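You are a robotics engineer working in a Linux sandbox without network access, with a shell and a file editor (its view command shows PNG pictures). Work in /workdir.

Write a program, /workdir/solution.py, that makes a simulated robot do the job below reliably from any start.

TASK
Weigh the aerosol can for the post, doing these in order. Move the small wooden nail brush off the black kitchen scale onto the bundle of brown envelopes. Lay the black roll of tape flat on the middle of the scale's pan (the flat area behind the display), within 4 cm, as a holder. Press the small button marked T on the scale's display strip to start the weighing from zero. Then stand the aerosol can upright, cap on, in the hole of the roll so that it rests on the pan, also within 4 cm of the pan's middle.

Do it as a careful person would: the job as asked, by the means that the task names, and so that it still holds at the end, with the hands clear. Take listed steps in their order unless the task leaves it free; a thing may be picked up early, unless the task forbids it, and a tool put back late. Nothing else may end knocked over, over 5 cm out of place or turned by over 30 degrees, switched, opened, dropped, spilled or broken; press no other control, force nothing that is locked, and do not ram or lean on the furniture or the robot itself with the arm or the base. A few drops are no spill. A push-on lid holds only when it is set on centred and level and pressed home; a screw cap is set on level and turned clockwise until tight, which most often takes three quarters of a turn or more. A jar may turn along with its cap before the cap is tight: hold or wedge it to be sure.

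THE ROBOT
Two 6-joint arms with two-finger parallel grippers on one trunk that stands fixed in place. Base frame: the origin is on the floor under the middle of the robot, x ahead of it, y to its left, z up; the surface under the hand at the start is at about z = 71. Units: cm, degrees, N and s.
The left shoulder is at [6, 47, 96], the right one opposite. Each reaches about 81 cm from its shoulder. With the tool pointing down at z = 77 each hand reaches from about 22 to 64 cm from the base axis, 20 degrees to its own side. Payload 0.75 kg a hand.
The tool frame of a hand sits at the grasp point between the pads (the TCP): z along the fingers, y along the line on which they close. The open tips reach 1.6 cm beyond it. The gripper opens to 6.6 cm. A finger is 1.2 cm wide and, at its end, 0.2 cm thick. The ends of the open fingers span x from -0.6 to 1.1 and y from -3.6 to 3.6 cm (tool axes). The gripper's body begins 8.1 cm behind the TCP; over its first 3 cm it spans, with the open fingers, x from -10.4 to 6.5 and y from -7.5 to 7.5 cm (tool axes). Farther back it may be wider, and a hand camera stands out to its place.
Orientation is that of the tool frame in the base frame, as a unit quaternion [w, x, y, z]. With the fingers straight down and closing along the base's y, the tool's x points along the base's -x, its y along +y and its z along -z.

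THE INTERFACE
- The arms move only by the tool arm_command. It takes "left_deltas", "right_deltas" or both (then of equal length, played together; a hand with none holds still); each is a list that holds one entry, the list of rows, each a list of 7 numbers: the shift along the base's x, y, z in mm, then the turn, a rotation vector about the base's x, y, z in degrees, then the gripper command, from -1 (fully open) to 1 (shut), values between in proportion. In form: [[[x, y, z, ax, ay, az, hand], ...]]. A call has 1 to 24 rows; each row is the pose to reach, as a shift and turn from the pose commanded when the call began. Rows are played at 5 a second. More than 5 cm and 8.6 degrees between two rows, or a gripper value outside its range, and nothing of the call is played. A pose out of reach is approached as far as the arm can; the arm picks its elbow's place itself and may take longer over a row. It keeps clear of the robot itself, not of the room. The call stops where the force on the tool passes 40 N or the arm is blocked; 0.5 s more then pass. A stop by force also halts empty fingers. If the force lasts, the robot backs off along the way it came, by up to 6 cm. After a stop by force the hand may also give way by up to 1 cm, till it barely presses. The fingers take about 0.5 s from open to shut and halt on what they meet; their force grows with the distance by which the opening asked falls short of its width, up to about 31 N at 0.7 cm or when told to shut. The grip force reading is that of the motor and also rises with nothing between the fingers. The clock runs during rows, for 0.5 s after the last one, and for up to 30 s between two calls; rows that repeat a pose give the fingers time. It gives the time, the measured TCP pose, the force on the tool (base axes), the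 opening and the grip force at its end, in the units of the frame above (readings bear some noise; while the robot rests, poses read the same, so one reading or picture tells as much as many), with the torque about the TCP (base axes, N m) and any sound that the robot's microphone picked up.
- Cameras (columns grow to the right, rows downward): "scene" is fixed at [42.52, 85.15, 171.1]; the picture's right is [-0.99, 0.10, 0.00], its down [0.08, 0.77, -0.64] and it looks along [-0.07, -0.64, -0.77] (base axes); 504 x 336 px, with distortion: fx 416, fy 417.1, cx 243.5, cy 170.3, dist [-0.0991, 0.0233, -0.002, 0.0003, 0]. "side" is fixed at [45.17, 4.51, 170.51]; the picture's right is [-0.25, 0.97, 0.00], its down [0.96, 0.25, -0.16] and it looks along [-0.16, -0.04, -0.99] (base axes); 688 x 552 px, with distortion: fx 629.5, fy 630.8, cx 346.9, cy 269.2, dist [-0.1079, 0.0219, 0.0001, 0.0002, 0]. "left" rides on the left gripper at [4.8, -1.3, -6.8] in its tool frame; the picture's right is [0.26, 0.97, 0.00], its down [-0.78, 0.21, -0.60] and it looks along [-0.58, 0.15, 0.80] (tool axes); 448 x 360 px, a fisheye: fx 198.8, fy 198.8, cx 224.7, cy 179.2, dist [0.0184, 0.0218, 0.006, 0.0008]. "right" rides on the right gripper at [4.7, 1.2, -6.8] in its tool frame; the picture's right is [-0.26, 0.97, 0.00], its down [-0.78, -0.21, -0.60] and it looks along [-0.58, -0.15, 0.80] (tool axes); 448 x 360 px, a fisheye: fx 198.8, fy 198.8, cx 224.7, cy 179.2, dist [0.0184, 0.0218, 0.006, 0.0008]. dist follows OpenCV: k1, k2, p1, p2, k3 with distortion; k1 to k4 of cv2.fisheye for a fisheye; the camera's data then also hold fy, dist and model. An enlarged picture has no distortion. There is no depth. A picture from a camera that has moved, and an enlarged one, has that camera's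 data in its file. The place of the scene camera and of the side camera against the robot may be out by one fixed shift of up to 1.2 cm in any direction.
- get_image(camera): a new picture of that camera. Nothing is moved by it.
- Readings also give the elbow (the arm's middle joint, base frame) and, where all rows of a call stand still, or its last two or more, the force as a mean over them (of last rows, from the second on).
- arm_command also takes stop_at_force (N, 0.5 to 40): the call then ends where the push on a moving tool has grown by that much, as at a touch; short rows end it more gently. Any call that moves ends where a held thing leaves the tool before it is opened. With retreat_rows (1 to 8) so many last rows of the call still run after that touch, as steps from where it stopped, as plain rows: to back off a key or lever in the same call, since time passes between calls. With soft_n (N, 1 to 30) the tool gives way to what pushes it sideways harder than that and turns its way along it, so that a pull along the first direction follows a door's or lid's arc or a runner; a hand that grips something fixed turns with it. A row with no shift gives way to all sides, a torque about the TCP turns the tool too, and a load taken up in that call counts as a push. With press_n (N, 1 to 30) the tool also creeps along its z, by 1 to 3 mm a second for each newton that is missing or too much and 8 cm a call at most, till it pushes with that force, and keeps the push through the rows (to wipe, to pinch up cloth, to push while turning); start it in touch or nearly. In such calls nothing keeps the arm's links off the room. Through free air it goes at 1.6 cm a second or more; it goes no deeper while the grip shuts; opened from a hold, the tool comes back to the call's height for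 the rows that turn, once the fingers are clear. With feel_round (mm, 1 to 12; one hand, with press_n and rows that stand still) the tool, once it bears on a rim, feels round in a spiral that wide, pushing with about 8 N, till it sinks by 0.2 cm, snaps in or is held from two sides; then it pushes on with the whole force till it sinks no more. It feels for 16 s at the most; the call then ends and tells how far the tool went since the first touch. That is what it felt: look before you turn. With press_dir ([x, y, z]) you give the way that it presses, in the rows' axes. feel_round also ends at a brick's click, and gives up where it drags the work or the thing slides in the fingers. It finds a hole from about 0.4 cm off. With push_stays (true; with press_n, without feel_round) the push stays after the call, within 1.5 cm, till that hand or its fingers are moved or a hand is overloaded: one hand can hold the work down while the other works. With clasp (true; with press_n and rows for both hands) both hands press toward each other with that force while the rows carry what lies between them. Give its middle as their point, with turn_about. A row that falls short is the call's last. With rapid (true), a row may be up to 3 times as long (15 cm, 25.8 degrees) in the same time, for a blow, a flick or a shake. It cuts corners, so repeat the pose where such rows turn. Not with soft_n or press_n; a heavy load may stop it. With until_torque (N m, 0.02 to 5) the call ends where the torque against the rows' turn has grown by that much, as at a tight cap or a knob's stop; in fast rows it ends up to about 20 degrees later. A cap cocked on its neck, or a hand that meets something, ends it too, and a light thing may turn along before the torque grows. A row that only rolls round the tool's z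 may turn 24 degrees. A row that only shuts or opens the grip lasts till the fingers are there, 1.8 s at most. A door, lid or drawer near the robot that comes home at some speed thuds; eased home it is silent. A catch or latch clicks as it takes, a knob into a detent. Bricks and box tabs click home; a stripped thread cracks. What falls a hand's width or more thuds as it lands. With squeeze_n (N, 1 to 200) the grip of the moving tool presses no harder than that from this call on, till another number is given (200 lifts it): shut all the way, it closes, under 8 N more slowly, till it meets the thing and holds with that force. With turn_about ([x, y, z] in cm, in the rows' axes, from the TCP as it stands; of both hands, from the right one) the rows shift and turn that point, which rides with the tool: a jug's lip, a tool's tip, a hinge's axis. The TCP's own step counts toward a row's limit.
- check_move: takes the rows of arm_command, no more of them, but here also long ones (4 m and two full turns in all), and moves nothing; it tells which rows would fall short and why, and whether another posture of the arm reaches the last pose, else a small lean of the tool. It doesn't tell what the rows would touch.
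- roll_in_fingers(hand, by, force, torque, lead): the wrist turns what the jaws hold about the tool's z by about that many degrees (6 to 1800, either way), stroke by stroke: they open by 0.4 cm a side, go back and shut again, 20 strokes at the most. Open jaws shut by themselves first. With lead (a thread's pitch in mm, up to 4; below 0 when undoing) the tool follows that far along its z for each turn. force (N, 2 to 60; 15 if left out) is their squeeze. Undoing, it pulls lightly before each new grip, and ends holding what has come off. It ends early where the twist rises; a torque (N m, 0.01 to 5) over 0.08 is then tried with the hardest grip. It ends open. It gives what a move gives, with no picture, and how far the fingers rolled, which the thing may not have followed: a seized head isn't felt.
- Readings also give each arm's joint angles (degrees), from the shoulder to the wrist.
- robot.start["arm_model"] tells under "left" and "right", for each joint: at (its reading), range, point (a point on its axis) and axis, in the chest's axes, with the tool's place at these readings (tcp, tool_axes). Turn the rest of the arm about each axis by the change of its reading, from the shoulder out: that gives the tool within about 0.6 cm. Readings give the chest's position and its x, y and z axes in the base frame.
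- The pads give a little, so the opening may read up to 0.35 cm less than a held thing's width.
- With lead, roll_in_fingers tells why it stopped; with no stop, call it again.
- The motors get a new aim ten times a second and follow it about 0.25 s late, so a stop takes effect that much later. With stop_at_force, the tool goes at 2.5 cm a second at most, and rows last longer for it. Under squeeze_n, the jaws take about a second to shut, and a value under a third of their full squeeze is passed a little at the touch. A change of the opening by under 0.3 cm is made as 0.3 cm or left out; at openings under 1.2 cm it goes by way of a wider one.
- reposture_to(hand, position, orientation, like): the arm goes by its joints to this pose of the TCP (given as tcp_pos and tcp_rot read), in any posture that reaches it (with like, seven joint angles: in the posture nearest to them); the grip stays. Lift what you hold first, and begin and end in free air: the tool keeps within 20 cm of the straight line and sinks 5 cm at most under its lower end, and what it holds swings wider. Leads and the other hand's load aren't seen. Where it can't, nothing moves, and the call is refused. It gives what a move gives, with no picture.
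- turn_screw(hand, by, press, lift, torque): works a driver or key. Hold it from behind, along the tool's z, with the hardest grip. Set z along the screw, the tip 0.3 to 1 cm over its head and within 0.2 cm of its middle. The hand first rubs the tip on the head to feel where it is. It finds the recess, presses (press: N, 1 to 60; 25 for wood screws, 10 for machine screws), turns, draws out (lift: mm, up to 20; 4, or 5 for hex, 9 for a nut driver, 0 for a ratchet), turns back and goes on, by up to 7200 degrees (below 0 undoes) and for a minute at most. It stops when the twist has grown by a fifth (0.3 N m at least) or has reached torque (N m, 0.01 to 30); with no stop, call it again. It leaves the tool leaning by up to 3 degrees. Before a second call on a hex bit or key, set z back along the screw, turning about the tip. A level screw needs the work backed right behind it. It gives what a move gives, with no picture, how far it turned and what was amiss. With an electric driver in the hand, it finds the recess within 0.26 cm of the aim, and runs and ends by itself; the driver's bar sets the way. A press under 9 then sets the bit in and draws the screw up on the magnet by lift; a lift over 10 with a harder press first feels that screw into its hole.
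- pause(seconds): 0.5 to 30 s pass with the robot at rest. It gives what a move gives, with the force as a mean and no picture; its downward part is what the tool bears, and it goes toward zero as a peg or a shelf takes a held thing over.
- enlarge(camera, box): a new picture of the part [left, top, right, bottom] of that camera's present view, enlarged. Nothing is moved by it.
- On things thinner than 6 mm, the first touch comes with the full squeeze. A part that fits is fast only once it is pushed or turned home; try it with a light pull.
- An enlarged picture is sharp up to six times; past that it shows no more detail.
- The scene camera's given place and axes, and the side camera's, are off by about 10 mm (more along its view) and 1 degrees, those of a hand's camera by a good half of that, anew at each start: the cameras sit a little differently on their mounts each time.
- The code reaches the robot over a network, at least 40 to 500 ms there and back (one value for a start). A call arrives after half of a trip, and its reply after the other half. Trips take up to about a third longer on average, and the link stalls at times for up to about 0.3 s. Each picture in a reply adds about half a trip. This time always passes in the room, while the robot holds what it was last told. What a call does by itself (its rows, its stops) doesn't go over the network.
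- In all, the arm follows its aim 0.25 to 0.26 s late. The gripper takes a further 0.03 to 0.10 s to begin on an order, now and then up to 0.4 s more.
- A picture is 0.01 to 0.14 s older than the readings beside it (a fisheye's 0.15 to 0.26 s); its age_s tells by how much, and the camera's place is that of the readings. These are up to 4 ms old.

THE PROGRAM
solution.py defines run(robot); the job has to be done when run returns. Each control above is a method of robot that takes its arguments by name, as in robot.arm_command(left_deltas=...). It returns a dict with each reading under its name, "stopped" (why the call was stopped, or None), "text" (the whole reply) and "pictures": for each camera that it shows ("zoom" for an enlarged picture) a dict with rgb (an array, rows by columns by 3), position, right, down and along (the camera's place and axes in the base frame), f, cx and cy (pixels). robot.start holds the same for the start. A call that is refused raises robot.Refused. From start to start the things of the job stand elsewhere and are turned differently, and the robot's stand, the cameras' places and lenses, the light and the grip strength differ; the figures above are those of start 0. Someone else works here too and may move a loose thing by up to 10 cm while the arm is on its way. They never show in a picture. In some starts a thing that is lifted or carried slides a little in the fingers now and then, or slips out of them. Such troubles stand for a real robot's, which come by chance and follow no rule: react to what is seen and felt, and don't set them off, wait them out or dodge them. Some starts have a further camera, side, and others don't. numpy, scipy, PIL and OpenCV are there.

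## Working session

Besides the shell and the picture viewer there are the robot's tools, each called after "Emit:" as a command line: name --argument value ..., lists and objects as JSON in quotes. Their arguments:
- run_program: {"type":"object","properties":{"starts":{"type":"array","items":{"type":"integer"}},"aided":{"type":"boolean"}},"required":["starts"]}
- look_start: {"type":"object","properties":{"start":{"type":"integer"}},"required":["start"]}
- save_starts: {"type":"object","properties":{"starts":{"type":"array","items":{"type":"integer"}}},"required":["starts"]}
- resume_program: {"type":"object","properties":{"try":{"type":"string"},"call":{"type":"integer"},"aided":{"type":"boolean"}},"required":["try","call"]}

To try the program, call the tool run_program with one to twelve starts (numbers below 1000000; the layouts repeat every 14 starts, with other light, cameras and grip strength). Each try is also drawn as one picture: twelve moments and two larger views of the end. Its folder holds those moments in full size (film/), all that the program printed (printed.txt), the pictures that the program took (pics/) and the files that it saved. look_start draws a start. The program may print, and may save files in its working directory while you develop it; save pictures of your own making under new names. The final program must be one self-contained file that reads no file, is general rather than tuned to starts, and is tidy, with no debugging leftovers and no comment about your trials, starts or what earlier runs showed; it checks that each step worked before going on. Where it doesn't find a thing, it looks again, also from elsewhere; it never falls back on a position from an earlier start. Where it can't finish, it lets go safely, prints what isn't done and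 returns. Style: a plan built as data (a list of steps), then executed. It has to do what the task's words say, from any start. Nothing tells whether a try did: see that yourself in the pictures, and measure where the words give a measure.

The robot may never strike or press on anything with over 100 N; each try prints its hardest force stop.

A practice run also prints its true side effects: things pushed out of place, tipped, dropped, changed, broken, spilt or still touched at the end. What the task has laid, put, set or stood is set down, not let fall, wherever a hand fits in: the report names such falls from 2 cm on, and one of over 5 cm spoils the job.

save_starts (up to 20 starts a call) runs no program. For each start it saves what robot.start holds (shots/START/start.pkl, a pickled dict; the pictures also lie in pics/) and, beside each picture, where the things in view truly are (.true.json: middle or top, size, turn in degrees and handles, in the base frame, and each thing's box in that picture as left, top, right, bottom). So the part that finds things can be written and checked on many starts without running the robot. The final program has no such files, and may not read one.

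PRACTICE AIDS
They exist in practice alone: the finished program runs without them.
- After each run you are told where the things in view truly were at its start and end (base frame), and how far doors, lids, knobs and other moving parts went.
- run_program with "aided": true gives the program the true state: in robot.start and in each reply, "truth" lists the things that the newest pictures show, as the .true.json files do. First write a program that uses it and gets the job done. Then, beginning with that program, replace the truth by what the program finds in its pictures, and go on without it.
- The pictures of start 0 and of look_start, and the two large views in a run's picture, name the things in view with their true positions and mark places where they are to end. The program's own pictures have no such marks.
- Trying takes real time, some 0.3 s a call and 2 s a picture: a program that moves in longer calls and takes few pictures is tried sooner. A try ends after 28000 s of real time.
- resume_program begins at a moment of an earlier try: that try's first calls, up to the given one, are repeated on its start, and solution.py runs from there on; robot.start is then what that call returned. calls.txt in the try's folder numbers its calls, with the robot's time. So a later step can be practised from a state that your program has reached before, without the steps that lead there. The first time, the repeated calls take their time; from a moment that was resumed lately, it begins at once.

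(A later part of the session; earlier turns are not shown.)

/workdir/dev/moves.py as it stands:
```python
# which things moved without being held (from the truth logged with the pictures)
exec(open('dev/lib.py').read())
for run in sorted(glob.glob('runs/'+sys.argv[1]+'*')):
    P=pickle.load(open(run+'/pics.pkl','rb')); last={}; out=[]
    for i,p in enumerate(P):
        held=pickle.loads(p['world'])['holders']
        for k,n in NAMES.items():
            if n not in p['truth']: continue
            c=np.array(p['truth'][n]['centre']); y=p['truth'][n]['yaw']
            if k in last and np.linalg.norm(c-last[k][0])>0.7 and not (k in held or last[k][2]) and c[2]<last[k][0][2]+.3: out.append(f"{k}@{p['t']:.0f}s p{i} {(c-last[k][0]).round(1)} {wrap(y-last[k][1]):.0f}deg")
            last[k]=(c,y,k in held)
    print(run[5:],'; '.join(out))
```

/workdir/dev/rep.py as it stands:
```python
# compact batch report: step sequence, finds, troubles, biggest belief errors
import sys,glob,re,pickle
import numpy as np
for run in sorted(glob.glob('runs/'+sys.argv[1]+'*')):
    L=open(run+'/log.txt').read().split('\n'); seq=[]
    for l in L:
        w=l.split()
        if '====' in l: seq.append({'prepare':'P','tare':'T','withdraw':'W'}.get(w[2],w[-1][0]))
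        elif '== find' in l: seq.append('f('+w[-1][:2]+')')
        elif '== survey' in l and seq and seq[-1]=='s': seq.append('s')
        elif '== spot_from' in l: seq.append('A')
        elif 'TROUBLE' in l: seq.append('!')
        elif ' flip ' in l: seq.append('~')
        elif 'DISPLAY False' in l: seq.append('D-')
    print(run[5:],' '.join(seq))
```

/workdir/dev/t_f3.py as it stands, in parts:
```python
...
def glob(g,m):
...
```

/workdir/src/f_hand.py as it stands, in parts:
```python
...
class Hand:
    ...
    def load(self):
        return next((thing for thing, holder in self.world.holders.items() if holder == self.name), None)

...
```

Emit:
run_program --starts '[38,39,40,41,42,43,44,45,46,47,48,49]' --aided true

```text
start 38: the program ran to its end; ended at 181 s after 133 calls; force stops 0; side effects: none; picture: runs/014_start38/film.png
truly, at the start (base frame, cm): nail brush middle [49.1, 9.3, 74.5], turned 46.0 degrees; bundle of envelopes middle [48.0, 30.0, 71.7], turned -166.0 degrees; duct tape middle [33.7, -21.2, 73.4], turned 57.0 degrees; kitchen scale pan top [43.8, 5.0, 72.8], turned -90.0 degrees; kitchen scale tare button middle [33.4, -0.5, 72.9], slid to -0.0 (shut 0.0, open 0.2); air freshener can middle [58.2, -3.6, 80.7], turned -173.0 degrees; lid middle [58.2, -3.6, 90.0], turned -173.0 degrees; kitchen scale middle [42.0, 5.0, 71.9], turned -90.0 degrees
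truly, at the end (base frame, cm): nail brush middle [48.1, 29.9, 74.1], turned 21.0 degrees; bundle of envelopes middle [48.0, 30.0, 71.7], turned -166.0 degrees; duct tape middle [43.4, 4.7, 75.2], turned 12.0 degrees; kitchen scale pan top [43.8, 5.0, 72.8], turned -90.0 degrees; kitchen scale tare button middle [33.4, -0.5, 72.9], slid to -0.0 (shut 0.0, open 0.2); air freshener can middle [43.4, 4.9, 82.5], turned -161.0 degrees; lid middle [43.4, 4.9, 91.8], turned -161.0 degrees
truly, parts that move: kitchen scale tare button slides from 0 (shut) to 2 (open) mm: -0 at the start, -0 to 1.9 on the way, -0 at the end; front short carton flap turns from 0 (shut) to 160 (open) degrees: -0 at the start, -0 to -0 on the way, -0 at the end; shoe box lid turns from 0 (shut) to 165 (open) degrees: -0 at the start, -0 to -0 on the way, -0 at the end; left long carton flap turns from 0 (shut) to 160 (open) degrees: 0 at the start, 0 to 0 on the way, 0 at the end; right long carton flap turns from 0 (shut) to 160 (open) degrees: 0 at the start, 0 to 0 on the way, 0 at the end
t 179.9 cpu 26 calls 133 pics 72 troubles 0

start 39: the program ran to its end; ended at 178 s after 131 calls; force stops 0; side effects: none; picture: runs/014_start39/film.png
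truly, at the start (base frame, cm): nail brush middle [46.9, 0.3, 74.5], turned 8.0 degrees; bundle of envelopes middle [48.4, 32.6, 71.7], turned -124.0 degrees; duct tape middle [40.4, -29.3, 73.4], turned -27.0 degrees; kitchen scale pan top [48.8, -5.0, 72.8], turned -90.0 degrees; kitchen scale tare button middle [38.4, -10.5, 72.9], slid to -0.0 (shut 0.0, open 0.2); air freshener can middle [55.4, -22.4, 80.7], turned -36.0 degrees; lid middle [55.4, -22.4, 90.0], turned -36.0 degrees; kitchen scale middle [47.0, -5.0, 71.9], turned -90.0 degrees
truly, at the end (base frame, cm): nail brush middle [48.4, 32.6, 74.1], turned 90.0 degrees; bundle of envelopes middle [48.5, 32.6, 71.7], turned -124.0 degrees; duct tape middle [48.3, -5.1, 75.2], turned -55.0 degrees; kitchen scale pan top [48.8, -5.0, 72.8], turned -90.0 degrees; kitchen scale tare button middle [38.4, -10.5, 72.9], slid to -0.0 (shut 0.0, open 0.2); air freshener can middle [48.2, -4.8, 82.5], turned -12.0 degrees
truly, parts that move: kitchen scale tare button slides from 0 (shut) to 2 (open) mm: -0 at the start, -0 to 0.9 on the way, -0 at the end; front short carton flap turns from 0 (shut) to 160 (open) degrees: -0 at the start, -0 to -0 on the way, -0 at the end; left long carton flap turns from 0 (shut) to 160 (open) degrees: 0 at the start, 0 to 0 on the way, 0 at the end
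t 177.4 cpu 26 calls 131 pics 72 troubles 0

start 40: the program ran to its end; ended at 199 s after 138 calls; force stops 0; side effects: none; picture: runs/014_start40/film.png
truly, at the start (base frame, cm): nail brush middle [36.0, 1.8, 74.5], turned 129.0 degrees; bundle of envelopes middle [46.3, 32.3, 71.7], turned 163.0 degrees; duct tape middle [31.4, -25.3, 73.4], turned -47.0 degrees; kitchen scale pan top [38.8, 5.0, 72.8], turned -90.0 degrees; kitchen scale tare button middle [28.4, -0.5, 72.9], slid to -0.0 (shut 0.0, open 0.2); air freshener can middle [58.2, -8.6, 80.7], turned -10.0 degrees; lid middle [58.2, -8.6, 90.0], turned -10.0 degrees; kitchen scale middle [37.0, 5.0, 71.9], turned -90.0 degrees; front short carton flap middle [72.5, -22.1, 85.5], turned to -0.0 degrees (shut 0.0, open 160.0)
truly, at the end (base frame, cm): nail brush middle [46.4, 32.2, 74.1], turned 159.0 degrees; bundle of envelopes middle [46.3, 32.3, 71.7], turned 163.0 degrees; duct tape middle [38.4, 5.2, 75.2], turned -97.0 degrees; kitchen scale pan top [38.8, 5.0, 72.8], turned -90.0 degrees; kitchen scale tare button middle [28.4, -0.5, 72.9], slid to -0.0 (shut 0.0, open 0.2); air freshener can middle [38.4, 5.3, 82.5], turned 16.0 degrees; lid middle [38.4, 5.3, 91.8], turned 16.0 degrees
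truly, parts that move: kitchen scale tare button slides from 0 (shut) to 2 (open) mm: -0 at the start, -0 to 0.8 on the way, -0 at the end; front short carton flap turns from 0 (shut) to 160 (open) degrees: -0 at the start, -0 to -0 on the way, -0 at the end; shoe box lid turns from 0 (shut) to 165 (open) degrees: -0 at the start, -0 to -0 on the way, -0 at the end; left long carton flap turns from 0 (shut) to 160 (open) degrees: 0 at the start, 0 to 0 on the way, 0 at the end; right long carton flap turns from 0 (shut) to 160 (open) degrees: 0 at the start, 0 to 0 on the way, 0 at the end
t 197.8 cpu 29 calls 138 pics 78 troubles 0

start 41: the program ran to its end; ended at 178 s after 132 calls; force stops 0; side effects: none; picture: runs/014_start41/film.png
truly, at the start (base frame, cm): nail brush middle [42.5, 2.6, 74.5], turned 94.0 degrees; bundle of envelopes middle [59.0, 32.4, 71.7], turned -12.0 degrees; duct tape middle [45.2, -20.4, 73.4], turned -56.0 degrees; kitchen scale pan top [48.8, 5.0, 72.8], turned -90.0 degrees; kitchen scale tare button middle [38.4, -0.5, 72.9], slid to -0.0 (shut 0.0, open 0.2); air freshener can middle [60.7, -18.3, 80.7], turned -110.0 degrees; lid middle [60.7, -18.3, 90.0], turned -110.0 degrees; kitchen scale middle [47.0, 5.0, 71.9], turned -90.0 degrees
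truly, at the end (base frame, cm): nail brush middle [59.2, 32.3, 74.1], turned 150.0 degrees; bundle of envelopes middle [59.0, 32.4, 71.7], turned -12.0 degrees; duct tape middle [48.9, 4.8, 75.2], turned -99.0 degrees; kitchen scale pan top [48.8, 5.0, 72.8], turned -90.0 degrees; kitchen scale tare button middle [38.4, -0.5, 72.9], slid to -0.0 (shut 0.0, open 0.2); air freshener can middle [48.9, 5.0, 82.5], turned -95.0 degrees; lid middle [48.9, 5.0, 91.8], turned -95.0 degrees
truly, parts that move: kitchen scale tare button slides from 0 (shut) to 2 (open) mm: -0 at the start, -0 to 2 on the way, -0 at the end; shoe box lid turns from 0 (shut) to 165 (open) degrees: -0 at the start, -0 to -0 on the way, -0 at the end; front short carton flap turns from 0 (shut) to 160 (open) degrees: -0 at the start, -0 to -0 on the way, -0 at the end; left long carton flap turns from 0 (shut) to 160 (open) degrees: 0 at the start, 0 to 0 on the way, 0 at the end; right long carton flap turns from 0 (shut) to 160 (open) degrees: 0 at the start, 0 to 0 on the way, 0 at the end
t 177.0 cpu 27 calls 132 pics 72 troubles 0

start 42: the program ran to its end; ended at 193 s after 133 calls; force stops 0; side effects: none; picture: runs/014_start42/film.png
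truly, at the start (base frame, cm): nail brush middle [38.5, 4.0, 74.5], turned -89.0 degrees; bundle of envelopes middle [46.2, 25.5, 71.7], turned -135.0 degrees; duct tape middle [36.6, -27.3, 73.4], turned -4.0 degrees; kitchen scale pan top [43.8, 0.0, 72.8], turned -90.0 degrees; kitchen scale tare button middle [33.4, -5.5, 72.9], slid to -0.0 (shut 0.0, open 0.2); air freshener can middle [52.4, -18.9, 80.7], turned 127.0 degrees; lid middle [52.4, -18.9, 90.0], turned 127.0 degrees; kitchen scale middle [42.0, 0.0, 71.9], turned -90.0 degrees
truly, at the end (base frame, cm): nail brush middle [46.3, 25.5, 74.1], turned -40.0 degrees; bundle of envelopes middle [46.2, 25.5, 71.7], turned -135.0 degrees; duct tape middle [43.6, -0.3, 75.2], turned 64.0 degrees; kitchen scale pan top [43.8, 0.0, 72.8], turned -90.0 degrees; kitchen scale tare button middle [33.4, -5.5, 72.9], slid to -0.0 (shut 0.0, open 0.2); air freshener can middle [43.6, 0.1, 82.5], turned 145.0 degrees
truly, parts that move: kitchen scale tare button slides from 0 (shut) to 2 (open) mm: -0 at the start, -0 to 1.7 on the way, -0 at the end; shoe box lid turns from 0 (shut) to 165 (open) degrees: -0 at the start, -0 to -0 on the way, -0 at the end; front short carton flap turns from 0 (shut) to 160 (open) degrees: -0 at the start, -0 to -0 on the way, -0 at the end; left long carton flap turns from 0 (shut) to 160 (open) degrees: 0 at the start, 0 to 0 on the way, 0 at the end; right long carton flap turns from 0 (shut) to 160 (open) degrees: 0 at the start, 0 to 0 on the way, 0 at the end
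t 192.4 cpu 27 calls 133 pics 72 troubles 0

start 43: the program ran to its end; ended at 188 s after 133 calls; force stops 0; side effects: none; picture: runs/014_start43/film.png
truly, at the start (base frame, cm): nail brush middle [37.7, 5.4, 74.5], turned -168.0 degrees; bundle of envelopes middle [40.1, 36.8, 71.7], turned 77.0 degrees; duct tape middle [28.4, -30.7, 73.4], turned 110.0 degrees; kitchen scale pan top [38.8, 0.0, 72.8], turned -90.0 degrees; kitchen scale tare button middle [28.4, -5.5, 72.9], slid to -0.0 (shut 0.0, open 0.2); air freshener can middle [47.1, -24.1, 80.7], turned -172.0 degrees; lid middle [47.1, -24.1, 90.0], turned -172.0 degrees; kitchen scale middle [37.0, 0.0, 71.9], turned -90.0 degrees; front short carton flap middle [72.5, -27.1, 85.5], turned to -0.0 degrees (shut 0.0, open 160.0)
truly, at the end (base frame, cm): nail brush middle [40.1, 36.6, 74.1], turned -169.0 degrees; bundle of envelopes middle [40.2, 36.8, 71.7], turned 77.0 degrees; duct tape middle [38.4, 0.1, 75.2], turned 62.0 degrees; kitchen scale pan top [38.8, 0.0, 72.8], turned -90.0 degrees; kitchen scale tare button middle [28.4, -5.5, 72.9], slid to -0.0 (shut 0.0, open 0.2); air freshener can middle [38.4, 0.3, 82.5], turned -140.0 degrees; lid middle [38.4, 0.3, 91.8], turned -140.0 degrees
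truly, parts that move: kitchen scale tare button slides from 0 (shut) to 2 (open) mm: -0 at the start, -0 to 0.7 on the way, -0 at the end; front short carton flap turns from 0 (shut) to 160 (open) degrees: -0 at the start, -0 to -0 on the way, -0 at the end; shoe box lid turns from 0 (shut) to 165 (open) degrees: -0 at the start, -0 to -0 on the way, -0 at the end; left long carton flap turns from 0 (shut) to 160 (open) degrees: 0 at the start, 0 to 0 on the way, 0 at the end; right long carton flap turns from 0 (shut) to 160 (open) degrees: 0 at the start, 0 to 0 on the way, 0 at the end
t 186.9 cpu 26 calls 133 pics 72 troubles 0

start 44: the program ran to its end; ended at 210 s after 138 calls; force stops 0; side effects: none; picture: runs/014_start44/film.png
truly, at the start (base frame, cm): nail brush middle [43.5, -3.1, 74.5], turned 95.0 degrees; bundle of envelopes middle [53.3, 22.5, 71.7], turned -109.0 degrees; duct tape middle [41.4, -29.4, 73.4], turned 97.0 degrees; kitchen scale pan top [48.8, 0.0, 72.8], turned -90.0 degrees; kitchen scale tare button middle [38.4, -5.5, 72.9], slid to -0.0 (shut 0.0, open 0.2); air freshener can middle [69.4, -17.2, 80.7], turned 128.0 degrees; kitchen scale middle [47.0, 0.0, 71.9], turned -90.0 degrees; lid middle [69.4, -17.2, 90.0], turned 128.0 degrees
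truly, at the end (base frame, cm): nail brush middle [53.6, 22.2, 74.1], turned 130.0 degrees; bundle of envelopes middle [53.3, 22.5, 71.7], turned -109.0 degrees; duct tape middle [48.7, -0.2, 75.2], turned 51.0 degrees; kitchen scale pan top [48.8, 0.0, 72.8], turned -90.0 degrees; kitchen scale tare button middle [38.4, -5.5, 72.9], slid to -0.0 (shut 0.0, open 0.2); air freshener can middle [48.5, 0.0, 82.5], turned 156.0 degrees
truly, parts that move: kitchen scale tare button slides from 0 (shut) to 2 (open) mm: -0 at the start, -0 to 0.9 on the way, -0 at the end; shoe box lid turns from 0 (shut) to 165 (open) degrees: -0 at the start, -0 to -0 on the way, -0 at the end; front short carton flap turns from 0 (shut) to 160 (open) degrees: -0 at the start, -0 to -0 on the way, -0 at the end; left long carton flap turns from 0 (shut) to 160 (open) degrees: 0 at the start, 0 to 0 on the way, 0 at the end; right long carton flap turns from 0 (shut) to 160 (open) degrees: 0 at the start, 0 to 0 on the way, 0 at the end
t 208.2 cpu 29 calls 138 pics 77 troubles 0

start 45: the program ran to its end; ended at 228 s after 131 calls; force stops 0; side effects: none; picture: runs/014_start45/film.png
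truly, at the start (base frame, cm): nail brush middle [47.3, 6.7, 74.5], turned 18.0 degrees; bundle of envelopes middle [60.0, 30.1, 71.7], turned 178.0 degrees; duct tape middle [39.5, -22.8, 73.4], turned 126.0 degrees; kitchen scale pan top [48.8, 5.0, 72.8], turned -90.0 degrees; kitchen scale tare button middle [38.4, -0.5, 72.9], slid to -0.0 (shut 0.0, open 0.2); air freshener can middle [62.7, -19.8, 80.7], turned -17.0 degrees; lid middle [62.7, -19.8, 90.0], turned -17.0 degrees; kitchen scale middle [47.0, 5.0, 71.9], turned -90.0 degrees
truly, at the end (base frame, cm): nail brush middle [60.0, 29.9, 74.1], turned 21.0 degrees; bundle of envelopes middle [60.0, 30.1, 71.7], turned 178.0 degrees; duct tape middle [48.9, 4.5, 75.2], turned 51.0 degrees; kitchen scale pan top [48.8, 5.0, 72.8], turned -90.0 degrees; kitchen scale tare button middle [38.4, -0.5, 72.9], slid to -0.0 (shut 0.0, open 0.2); air freshener can middle [48.9, 4.6, 82.5], turned 12.0 degrees; lid middle [48.9, 4.6, 91.8], turned 12.0 degrees
truly, parts that move: kitchen scale tare button slides from 0 (shut) to 2 (open) mm: -0 at the start, -0 to 1.4 on the way, -0 at the end; shoe box lid turns from 0 (shut) to 165 (open) degrees: -0 at the start, -0 to -0 on the way, -0 at the end; front short carton flap turns from 0 (shut) to 160 (open) degrees: -0 at the start, -0 to -0 on the way, -0 at the end; left long carton flap turns from 0 (shut) to 160 (open) degrees: 0 at the start, 0 to 0 on the way, 0 at the end; right long carton flap turns from 0 (shut) to 160 (open) degrees: 0 at the start, 0 to 0 on the way, 0 at the end
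t 226.5 cpu 26 calls 131 pics 72 troubles 0

start 46: the program ran to its end; ended at 199 s after 131 calls; force stops 0; side effects: none; picture: runs/014_start46/film.png
truly, at the start (base frame, cm): nail brush middle [38.8, 10.2, 74.5], turned 14.0 degrees; bundle of envelopes middle [48.3, 31.0, 71.7], turned -159.0 degrees; duct tape middle [33.6, -15.2, 73.4], turned 30.0 degrees; kitchen scale pan top [43.8, 5.0, 72.8], turned -90.0 degrees; kitchen scale tare button middle [33.4, -0.5, 72.9], slid to -0.0 (shut 0.0, open 0.2); air freshener can middle [56.4, -16.1, 80.7], turned 44.0 degrees; lid middle [56.4, -16.1, 90.0], turned 44.0 degrees; kitchen scale middle [42.0, 5.0, 71.9], turned -90.0 degrees
truly, at the end (base frame, cm): nail brush middle [48.4, 31.0, 74.1], turned 19.0 degrees; bundle of envelopes middle [48.3, 31.0, 71.7], turned -159.0 degrees; duct tape middle [43.6, 5.0, 75.2], turned 84.0 degrees; kitchen scale pan top [43.8, 5.0, 72.8], turned -90.0 degrees; kitchen scale tare button middle [33.4, -0.5, 72.9], slid to -0.0 (shut 0.0, open 0.2); air freshener can middle [43.4, 5.1, 82.5], turned 58.0 degrees; lid middle [43.4, 5.1, 91.8], turned 58.0 degrees
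truly, parts that move: kitchen scale tare button slides from 0 (shut) to 2 (open) mm: -0 at the start, -0 to 1.5 on the way, -0 at the end; shoe box lid turns from 0 (shut) to 165 (open) degrees: -0 at the start, -0 to -0 on the way, -0 at the end; front short carton flap turns from 0 (shut) to 160 (open) degrees: -0 at the start, -0 to -0 on the way, -0 at the end; left long carton flap turns from 0 (shut) to 160 (open) degrees: 0 at the start, 0 to 0 on the way, 0 at the end; right long carton flap turns from 0 (shut) to 160 (open) degrees: 0 at the start, 0 to 0 on the way, 0 at the end
t 198.1 cpu 27 calls 131 pics 72 troubles 0

start 47: the program ran to its end; ended at 201 s after 131 calls; force stops 0; side effects: none; picture: runs/014_start47/film.png
truly, at the start (base frame, cm): nail brush middle [38.7, -6.6, 74.5], turned 131.0 degrees; bundle of envelopes middle [44.9, 33.4, 71.7], turned 86.0 degrees; duct tape middle [33.6, -20.9, 73.4], turned -95.0 degrees; kitchen scale pan top [43.8, -5.0, 72.8], turned -90.0 degrees; kitchen scale tare button middle [33.4, -10.5, 72.9], slid to -0.0 (shut 0.0, open 0.2); air freshener can middle [60.5, -24.8, 80.7], turned 2.0 degrees; lid middle [60.5, -24.8, 90.0], turned 2.0 degrees; kitchen scale middle [42.0, -5.0, 71.9], turned -90.0 degrees; front short carton flap middle [77.5, -32.1, 85.5], turned to -0.0 degrees (shut 0.0, open 160.0)
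truly, at the end (base frame, cm): nail brush middle [44.9, 33.4, 74.1], turned -152.0 degrees; bundle of envelopes middle [45.0, 33.4, 71.7], turned 86.0 degrees; duct tape middle [43.6, -5.0, 75.2], turned -124.0 degrees; kitchen scale pan top [43.8, -5.0, 72.8], turned -90.0 degrees; kitchen scale tare button middle [33.4, -10.5, 72.9], slid to -0.0 (shut 0.0, open 0.2); air freshener can middle [43.6, -4.8, 82.5], turned 36.0 degrees
truly, parts that move: kitchen scale tare button slides from 0 (shut) to 2 (open) mm: -0 at the start, -0 to 1.3 on the way, -0 at the end; front short carton flap turns from 0 (shut) to 160 (open) degrees: -0 at the start, -0 to -0 on the way, -0 at the end; left long carton flap turns from 0 (shut) to 160 (open) degrees: 0 at the start, 0 to 0 on the way, 0 at the end; right long carton flap turns from 0 (shut) to 160 (open) degrees: 0 at the start, 0 to 0 on the way, 0 at the end
t 200.1 cpu 26 calls 131 pics 72 troubles 0

start 48: the program ran to its end; ended at 196 s after 130 calls; force stops 0; side effects: none; picture: runs/014_start48/film.png
truly, at the start (base frame, cm): nail brush middle [47.4, 9.7, 74.5], turned -7.0 degrees; bundle of envelopes middle [63.2, 28.8, 71.7], turned 59.0 degrees; duct tape middle [45.4, -16.5, 73.4], turned 50.0 degrees; kitchen scale pan top [48.8, 5.0, 72.8], turned -90.0 degrees; kitchen scale tare button middle [38.4, -0.5, 72.9], slid to -0.0 (shut 0.0, open 0.2); air freshener can middle [67.5, -17.7, 80.7], turned 9.0 degrees; lid middle [67.5, -17.7, 90.0], turned 9.0 degrees; kitchen scale middle [47.0, 5.0, 71.9], turned -90.0 degrees
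truly, at the end (base frame, cm): nail brush middle [63.4, 28.8, 74.1], turned -10.0 degrees; bundle of envelopes middle [63.2, 28.8, 71.7], turned 59.0 degrees; duct tape middle [48.9, 5.1, 75.2], turned 9.0 degrees; kitchen scale pan top [48.8, 5.0, 72.8], turned -90.0 degrees; kitchen scale tare button middle [38.4, -0.5, 72.9], slid to -0.0 (shut 0.0, open 0.2); air freshener can middle [48.9, 5.3, 82.5], turned 41.0 degrees; lid middle [48.9, 5.3, 91.8], turned 41.0 degrees
truly, parts that move: kitchen scale tare button slides from 0 (shut) to 2 (open) mm: -0 at the start, -0 to 2 on the way, -0 at the end; shoe box lid turns from 0 (shut) to 165 (open) degrees: -0 at the start, -0 to -0 on the way, -0 at the end; front short carton flap turns from 0 (shut) to 160 (open) degrees: -0 at the start, -0 to -0 on the way, -0 at the end; left long carton flap turns from 0 (shut) to 160 (open) degrees: 0 at the start, 0 to 0 on the way, 0 at the end; right long carton flap turns from 0 (shut) to 160 (open) degrees: 0 at the start, 0 to 0 on the way, 0 at the end
t 194.8 cpu 26 calls 130 pics 72 troubles 0

start 49: the program ran to its end; ended at 176 s after 131 calls; force stops 0; side effects: none; picture: runs/014_start49/film.png
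truly, at the start (base frame, cm): nail brush middle [36.1, -2.3, 74.5], turned -77.0 degrees; bundle of envelopes middle [49.7, 18.8, 71.7], turned 23.0 degrees; duct tape middle [39.6, -25.2, 73.4], turned 40.0 degrees; kitchen scale pan top [43.8, -5.0, 72.8], turned -90.0 degrees; kitchen scale tare button middle [33.4, -10.5, 72.9], slid to -0.0 (shut 0.0, open 0.2); air freshener can middle [60.7, -25.3, 80.7], turned 71.0 degrees; kitchen scale middle [42.0, -5.0, 71.9], turned -90.0 degrees; lid middle [60.7, -25.3, 90.0], turned 71.0 degrees
truly, at the end (base frame, cm): nail brush middle [49.9, 18.7, 74.1], turned -41.0 degrees; bundle of envelopes middle [49.8, 18.7, 71.7], turned 23.0 degrees; duct tape middle [43.6, -5.0, 75.2], turned 25.0 degrees; kitchen scale pan top [43.8, -5.0, 72.8], turned -90.0 degrees; kitchen scale tare button middle [33.4, -10.5, 72.9], slid to -0.0 (shut 0.0, open 0.2); air freshener can middle [43.5, -4.5, 82.5], turned 101.0 degrees
truly, parts that move: kitchen scale tare button slides from 0 (shut) to 2 (open) mm: -0 at the start, -0 to 1.5 on the way, -0 at the end; shoe box lid turns from 0 (shut) to 165 (open) degrees: -0 at the start, -0 to -0 on the way, -0 at the end; front short carton flap turns from 0 (shut) to 160 (open) degrees: -0 at the start, -0 to -0 on the way, -0 at the end; left long carton flap turns from 0 (shut) to 160 (open) degrees: 0 at the start, 0 to 0 on the way, 0 at the end; right long carton flap turns from 0 (shut) to 160 (open) degrees: 0 at the start, 0 to 0 on the way, 0 at the end
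t 175.6 cpu 27 calls 131 pics 72 troubles 0
```

```bash
cd /workdir && python3 dev/rep.py 014; python3 dev/moves.py 014 | grep @; python3 dev/slides.py 014 | cut -c1-250; python3 - <<'EOF'
import glob,pickle
print([r for r in glob.glob('runs/*/start.pkl') if 'side' not in pickle.load(open(r,'rb'))['pictures']])
EOF
```

```text
014_start38 P b t T c ~ W
014_start39 P b t T c ~ W
014_start40 P b t T c ~ W
014_start41 P b t T c ~ W
014_start42 P b t T c ~ W
014_start43 P b t T c ~ W
014_start44 P b t T c ~ W
014_start45 P b t T c ~ W
014_start46 P b t T c ~ W
014_start47 P b t T c ~ W
014_start48 P b t T c ~ W
014_start49 P b t T c ~ W
014_start40 brush@34s p15 [5.5 1.9 0. ] 5deg
014_start44 tape@75s p25 [-5.9  5.4  0. ] 0deg
014_start38 tape#64 t+8 [-0.6  0.6  0.3] tilt 0->3
014_start39 tape#62 t+10 [-0.5  0.5  0. ] tilt 0->2
014_start40 brush#45 t+9 [ 0.  -0.2  0.1] tilt 0->4; tape#69 t+9 [ 0.3  0.  -0.1] tilt 0->4
014_start41 brush#37 t+9 [ 0.4 -0.  -0.7] tilt 0->3
014_start42 brush#37 t+8 [ 0.1  0.1 -0.1] tilt 0->4
014_start43 brush#36 t+9 [0.1 0.6 0. ] tilt 0->3
014_start44 tape#69 t+9 [-0.7  0.8  0.3] tilt 0->2; can#113 t+10 [-0.3  0.6  0.1] tilt 1->0
014_start45 brush#36 t+10 [ 0.1  0.  -0.9] tilt 0->2; tape#61 t+12 [ 0.2 -0.4 -0.4] tilt 3->3
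014_start46 
014_start47 brush#37 t+11 [1.2 0.2 0.1] tilt 0->9
014_start48 tape#61 t+10 [ 0.4 -0.4 -0.3] tilt 1->4
014_start49 
[]
```

```bash
cd /workdir; cat mk.sh; wc -l src/*.py dev/*.py; cat src/a_geometry.py src/b_shapes.py
```

```text
#!/bin/bash
# ./mk.sh dev -> with logging wrapper ; ./mk.sh -> final
cd /workdir
cat src/*.py | sed -e :a -e '/^\n*$/{$d;N;ba' -e '}' > solution.py
if [ "$1" = dev ]; then printf '\n\n' >> solution.py; cat dev/wrap.py $2 >> solution.py; fi
python3 -m py_compile solution.py && wc -l solution.py
    88 src/a_geometry.py
   142 src/b_shapes.py
   190 src/c_vision.py
   128 src/d_arm.py
   260 src/e_world.py
   192 src/f_hand.py
   440 src/g_job.py
    47 dev/base0.py
    11 dev/crop.py
    23 dev/e1.py
    38 dev/e2.py
    40 dev/e3.py
     5 dev/ed.py
    40 dev/fake.py
     8 dev/lay.py
    21 dev/lib.py
     8 dev/ml.py
    18 dev/mont.py
    12 dev/moves.py
    13 dev/ov.py
    20 dev/p1.py
    12 dev/plot.py
    19 dev/rect.py
    22 dev/rect2.py
    15 dev/rep.py
    51 dev/replay.py
    18 dev/show.py
    20 dev/slides.py
    10 dev/summ.py
    18 dev/t_a.py
    18 dev/t_b.py
    28 dev/t_br.py
    28 dev/t_err.py
    26 dev/t_err2.py
    22 dev/t_err3.py
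    15 dev/t_f.py
    28 dev/t_f2.py
    66 dev/t_f3.py
    27 dev/t_fr.py
    27 dev/t_mv.py
    16 dev/t_mv2.py
    16 dev/t_mv3.py
    12 dev/t_p1.py
    23 dev/t_p2.py
    11 dev/t_p3.py
     8 dev/t_pl.py
    24 dev/t_su.py
    21 dev/t_w.py
     9 dev/t_w2.py
    15 dev/t_w3.py
    76 dev/wrap.py
  2445 total
"""Weigh the aerosol can: clear the scale, lay the tape roll on it, tare, stand the can in the roll.

The things are found by fitting edge models of them to the pictures.  One filter holds their
places together with the errors of the cameras and of the arms, so that every move is aimed
at what was last seen.  Units: cm, degrees, N; poses are 4 x 4 matrices in the base frame.
"""
import math
from collections import namedtuple

import cv2
import numpy as np
from scipy.spatial.transform import Rotation

TABLE = 71.0
UP = np.array([0.0, 0.0, 1.0])
HANDS = ("left", "right")


# ---------------------------------------------------------------- geometry

def unit(v):
    v = np.asarray(v, float)
    return v / (np.linalg.norm(v, axis=-1, keepdims=True) + 1e-12)


def turn(vector):
    """The rotation matrix of a rotation vector in degrees."""
    return cv2.Rodrigues(np.radians(np.asarray(vector, float)))[0]


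def turn_of(matrix):
    return Rotation.from_matrix(matrix).as_rotvec(degrees=True)


def pose(place=(0, 0, 0), axes=np.eye(3)):
    result = np.eye(4)
    result[:3, :3], result[:3, 3] = axes, place
    return result


def flat_pose(x, y, z, yaw):
    return pose((x, y, z), turn(UP * yaw))


def moved(frame, shift=(0, 0, 0), twist=(0, 0, 0)):
    """The frame shifted, and turned about its own origin, along the base's axes."""
    return pose(frame[:3, 3] + shift, turn(twist) @ frame[:3, :3])


def small(error):
    """The pose of a shift and a rotation vector."""
    return pose(error[:3], turn(error[3:]))


def inverse(frame):
    return pose(-frame[:3, 3] @ frame[:3, :3], frame[:3, :3].T)


def to_base(frame, points):
    return np.asarray(points, float) @ frame[:3, :3].T + frame[:3, 3]


def to_local(frame, points):
    return (np.asarray(points, float) - frame[:3, 3]) @ frame[:3, :3]


def bearing(vector):
    return math.degrees(math.atan2(vector[1], vector[0]))


def level(angle):
    """The horizontal unit vector with this bearing."""
    return np.array([math.cos(math.radians(angle)), math.sin(math.radians(angle)), 0.0])


def between(a, b):
    return math.degrees(math.acos(np.clip(unit(a) @ unit(b), -1, 1)))


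def apart(a, b):
    """The horizontal distance of two points."""
    return math.hypot(a[0] - b[0], a[1] - b[1])


def wrap(angle, period=360):
    return (angle + period / 2) % period - period / 2


# ---------------------------------------------------------------- what the things look like
# A thing's frame sits in the middle of its foot.  An outline is a set of points on edges, each
# with the edge's direction, the way out of the surface that it bounds, and the picture channel
# that drops along that way (SHADE: the brightness steps either way).

BRIGHT, WARM, YELLOW, BLUE, WOOD, SHADE = range(6)
Outline = namedtuple("Outline", "points along out channel weight")

SCALE_TOP, PAN, BUTTON, DISPLAY = 1.8, (0.0, 1.8, 1.8), (5.5, -8.5, 2.1), (0.0, -8.48, 1.8)
BRUSH_TOP, BRUSH_WIDTH = 3.4, 3.6
BUNDLE_TOP = 1.4
TAPE_TOP, TAPE_HOLE, TAPE_CORE, TAPE_RIM = 4.8, 3.8, 4.1, 5.75
CAN_RADIUS, CAN_TOP, CAP_FOOT = 2.85, 21.6, 16.5


def border(half_x, half_y, corner, pitch):
    """Points round a rounded rectangle, and the outward normals there."""
    points, normals = [], []
    for k in range(4):
        out, side = level(90 * k), level(90 * k + 90)
        reach, span = (half_x, half_y - corner) if k % 2 == 0 else (half_y, half_x - corner)
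        count = math.ceil(2 * span / pitch)
        for i in range(count):
            points.append(out * reach + side * span * ((2 * i + 1) / count - 1))
            normals.append(out)
        count = round(corner * math.pi / 2 / pitch)
        for i in range(count):
            normals.append(level(90 * (k + (i + 0.5) / count)))
            points.append(out * (reach - corner) + side * span + normals[-1] * corner)
    return np.array(points), np.array(normals)


def circle(radius, count):
    return border(radius, radius, radius, 2 * math.pi * radius / count)


def edge(points, along, out, channel, weight=1.0):
    count = len(points)
    return Outline(points, np.broadcast_to(along, points.shape), np.broadcast_to(out, points.shape),
                   np.full(count, channel), np.full(count, weight))


def join(*parts):
    return Outline(*(np.concatenate(field) for field in zip(*parts)))


def select(outline, keep):
    return Outline(*(field[keep] for field in outline))


def flat_edge(ring, middle, channel, weight=1.0, sense=1):
    points, normals = ring
    return edge(points + middle, np.cross(UP, normals), sense * normals, channel, weight)


def block_edge(ring, low, high, eye, channel):
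    """The silhouette of a block: its foot on the sides that face the eye, else its top."""
    points, normals = ring
    facing = ((eye - points) * normals).sum(1) > 0
    return flat_edge(ring, np.where(facing, low, high)[:, None] * UP, channel)


def band_edge(radius, height, eye, near, out, channel, weight=1.0):
    """The near or the far half of a circle round an upright cylinder."""
    points, normals = circle(radius, 28)
    facing = (unit((eye - points) * (1, 1, 0)) * normals).sum(1)
    part = edge(points + UP * height, np.cross(UP, normals), out(normals), channel, weight)
    return select(part, facing > 0.3 if near else facing < -0.1)


def flank_edge(radius, low, high, count, eye, channel, weight=1.0):
    """The two straight silhouettes of an upright cylinder."""
    swing = math.degrees(math.acos(radius / max(apart(eye, (0, 0)), radius)))
    heights = np.linspace(low, high, count)[:, None] * UP
    normals = (level(bearing(eye) + swing), level(bearing(eye) - swing))
    return join(*(edge(heights + radius * normal, UP, normal, channel, weight) for normal in normals))


SCALE_OUTLINE = join(
    flat_edge(border(8.5, 11.0, 2.2, 1.5), UP * 1.7, SHADE, 0.5),
    flat_edge(border(3.0, 1.2, 0.0, 0.6), DISPLAY, BRIGHT),
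    flat_edge(border(2.05, 0.3, 0.0, 0.7), (0.0, 9.1, SCALE_TOP), BRIGHT, 0.7),
    flat_edge(circle(0.3, 4), BUTTON, BRIGHT, 0.7))
TAPE_OUTLINE = join(
    flat_edge(circle(TAPE_CORE, 36), UP * TAPE_TOP, WARM),
    flat_edge(circle(TAPE_HOLE, 36), UP * TAPE_TOP, WARM, 0.7, -1),
    flat_edge(circle(TAPE_RIM, 36), UP * TAPE_TOP, SHADE, 0.5))
BRUSH_RING = border(4.7, 1.77, 1.3, 0.55)
BUNDLE_RING = border(11.1, 5.6, 0.0, 1.2)


def can_outline(eye):
    return join(
        flank_edge(2.8, CAP_FOOT + 0.3, 20.6, 7, eye, YELLOW),
        flank_edge(CAN_RADIUS, 5.5, 15.0, 14, eye, SHADE),
        flank_edge(CAN_RADIUS, 0.8, 3.5, 4, eye, BLUE, 0.5),
        band_edge(2.6, CAN_TOP - 0.1, eye, eye[2] < CAN_TOP, lambda n: UP, YELLOW),
        band_edge(CAN_RADIUS, CAP_FOOT, eye, True, lambda n: -UP, YELLOW),
        band_edge(CAN_RADIUS, CAP_FOOT - 0.95, eye, True, lambda n: UP, BRIGHT),
        band_edge(CAN_RADIUS, 0.45, eye, True, lambda n: -UP, BLUE, 0.5))


def brush_outline(channel):
    return lambda eye: block_edge(BRUSH_RING, 1.6, BRUSH_TOP - 0.25, eye, channel)


# outlines: for an eye in the thing's frame; level: where most of them lie;
# period: the turn after which it looks the same (0: any);
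# body: half its length, half its width, its height and the radius of its corners;
# plain: the share of its outline that a good picture shows.
Shape = namedtuple("Shape", "outlines level period body plain")
SHAPES = {
    "scale": Shape([lambda eye: SCALE_OUTLINE], SCALE_TOP, 360, (8.5, 11.0, SCALE_TOP, 2.2), 0.65),
    "bundle": Shape([lambda eye: block_edge(BUNDLE_RING, 0.2, BUNDLE_TOP, eye, WARM)],
                    1.0, 180, (11.2, 5.7, BUNDLE_TOP, 0.0), 0.9),
    "can": Shape([can_outline], 16.0, 0, (CAN_RADIUS, CAN_RADIUS, CAN_TOP, CAN_RADIUS), 0.72),
    "tape": Shape([lambda eye: TAPE_OUTLINE], TAPE_TOP, 0, (TAPE_RIM, TAPE_RIM, TAPE_TOP, TAPE_RIM), 0.52),
    "brush": Shape([brush_outline(WARM), brush_outline(WOOD)], 2.6, 180, (4.75, BRUSH_WIDTH / 2, BRUSH_TOP, 1.3), 0.85),
}


def beside(points, frame, body):
    """How far points lie outside a body's footprint (inside: below zero)."""
    half_x, half_y, _, corner = body
    x, y = np.moveaxis(np.abs(to_local(frame, points)[..., :2]) - (half_x, half_y) + corner, -1, 0)
    return np.hypot(np.maximum(x, 0), np.maximum(y, 0)) + np.minimum(np.maximum(x, y), 0) - corner


def outside(points, frame, body):
    """How far points lie outside a body (inside: below zero)."""
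    side, over = beside(points, frame, body), np.abs(to_local(frame, points)[..., 2] - body[2] / 2) - body[2] / 2
    return np.hypot(np.maximum(side, 0), np.maximum(over, 0)) + np.minimum(np.maximum(side, over), 0)


BALLS = {       # x, y, z and radius of balls that fill the things to be carried
    "brush": np.array([(x, 0, 1.7, 1.8) for x in np.linspace(-3.2, 3.2, 4)]),
    "tape": np.array([(*level(angle)[:2] * 4.0, 2.2, 2.3) for angle in range(0, 360, 36)]),
    "can": np.array([(0, 0, z, 3.0) for z in np.linspace(3.0, 18.8, 7)]
                    + [(*level(angle)[:2] * 2.0, 0.9, 1.1) for angle in range(0, 360, 60)]),
}
```

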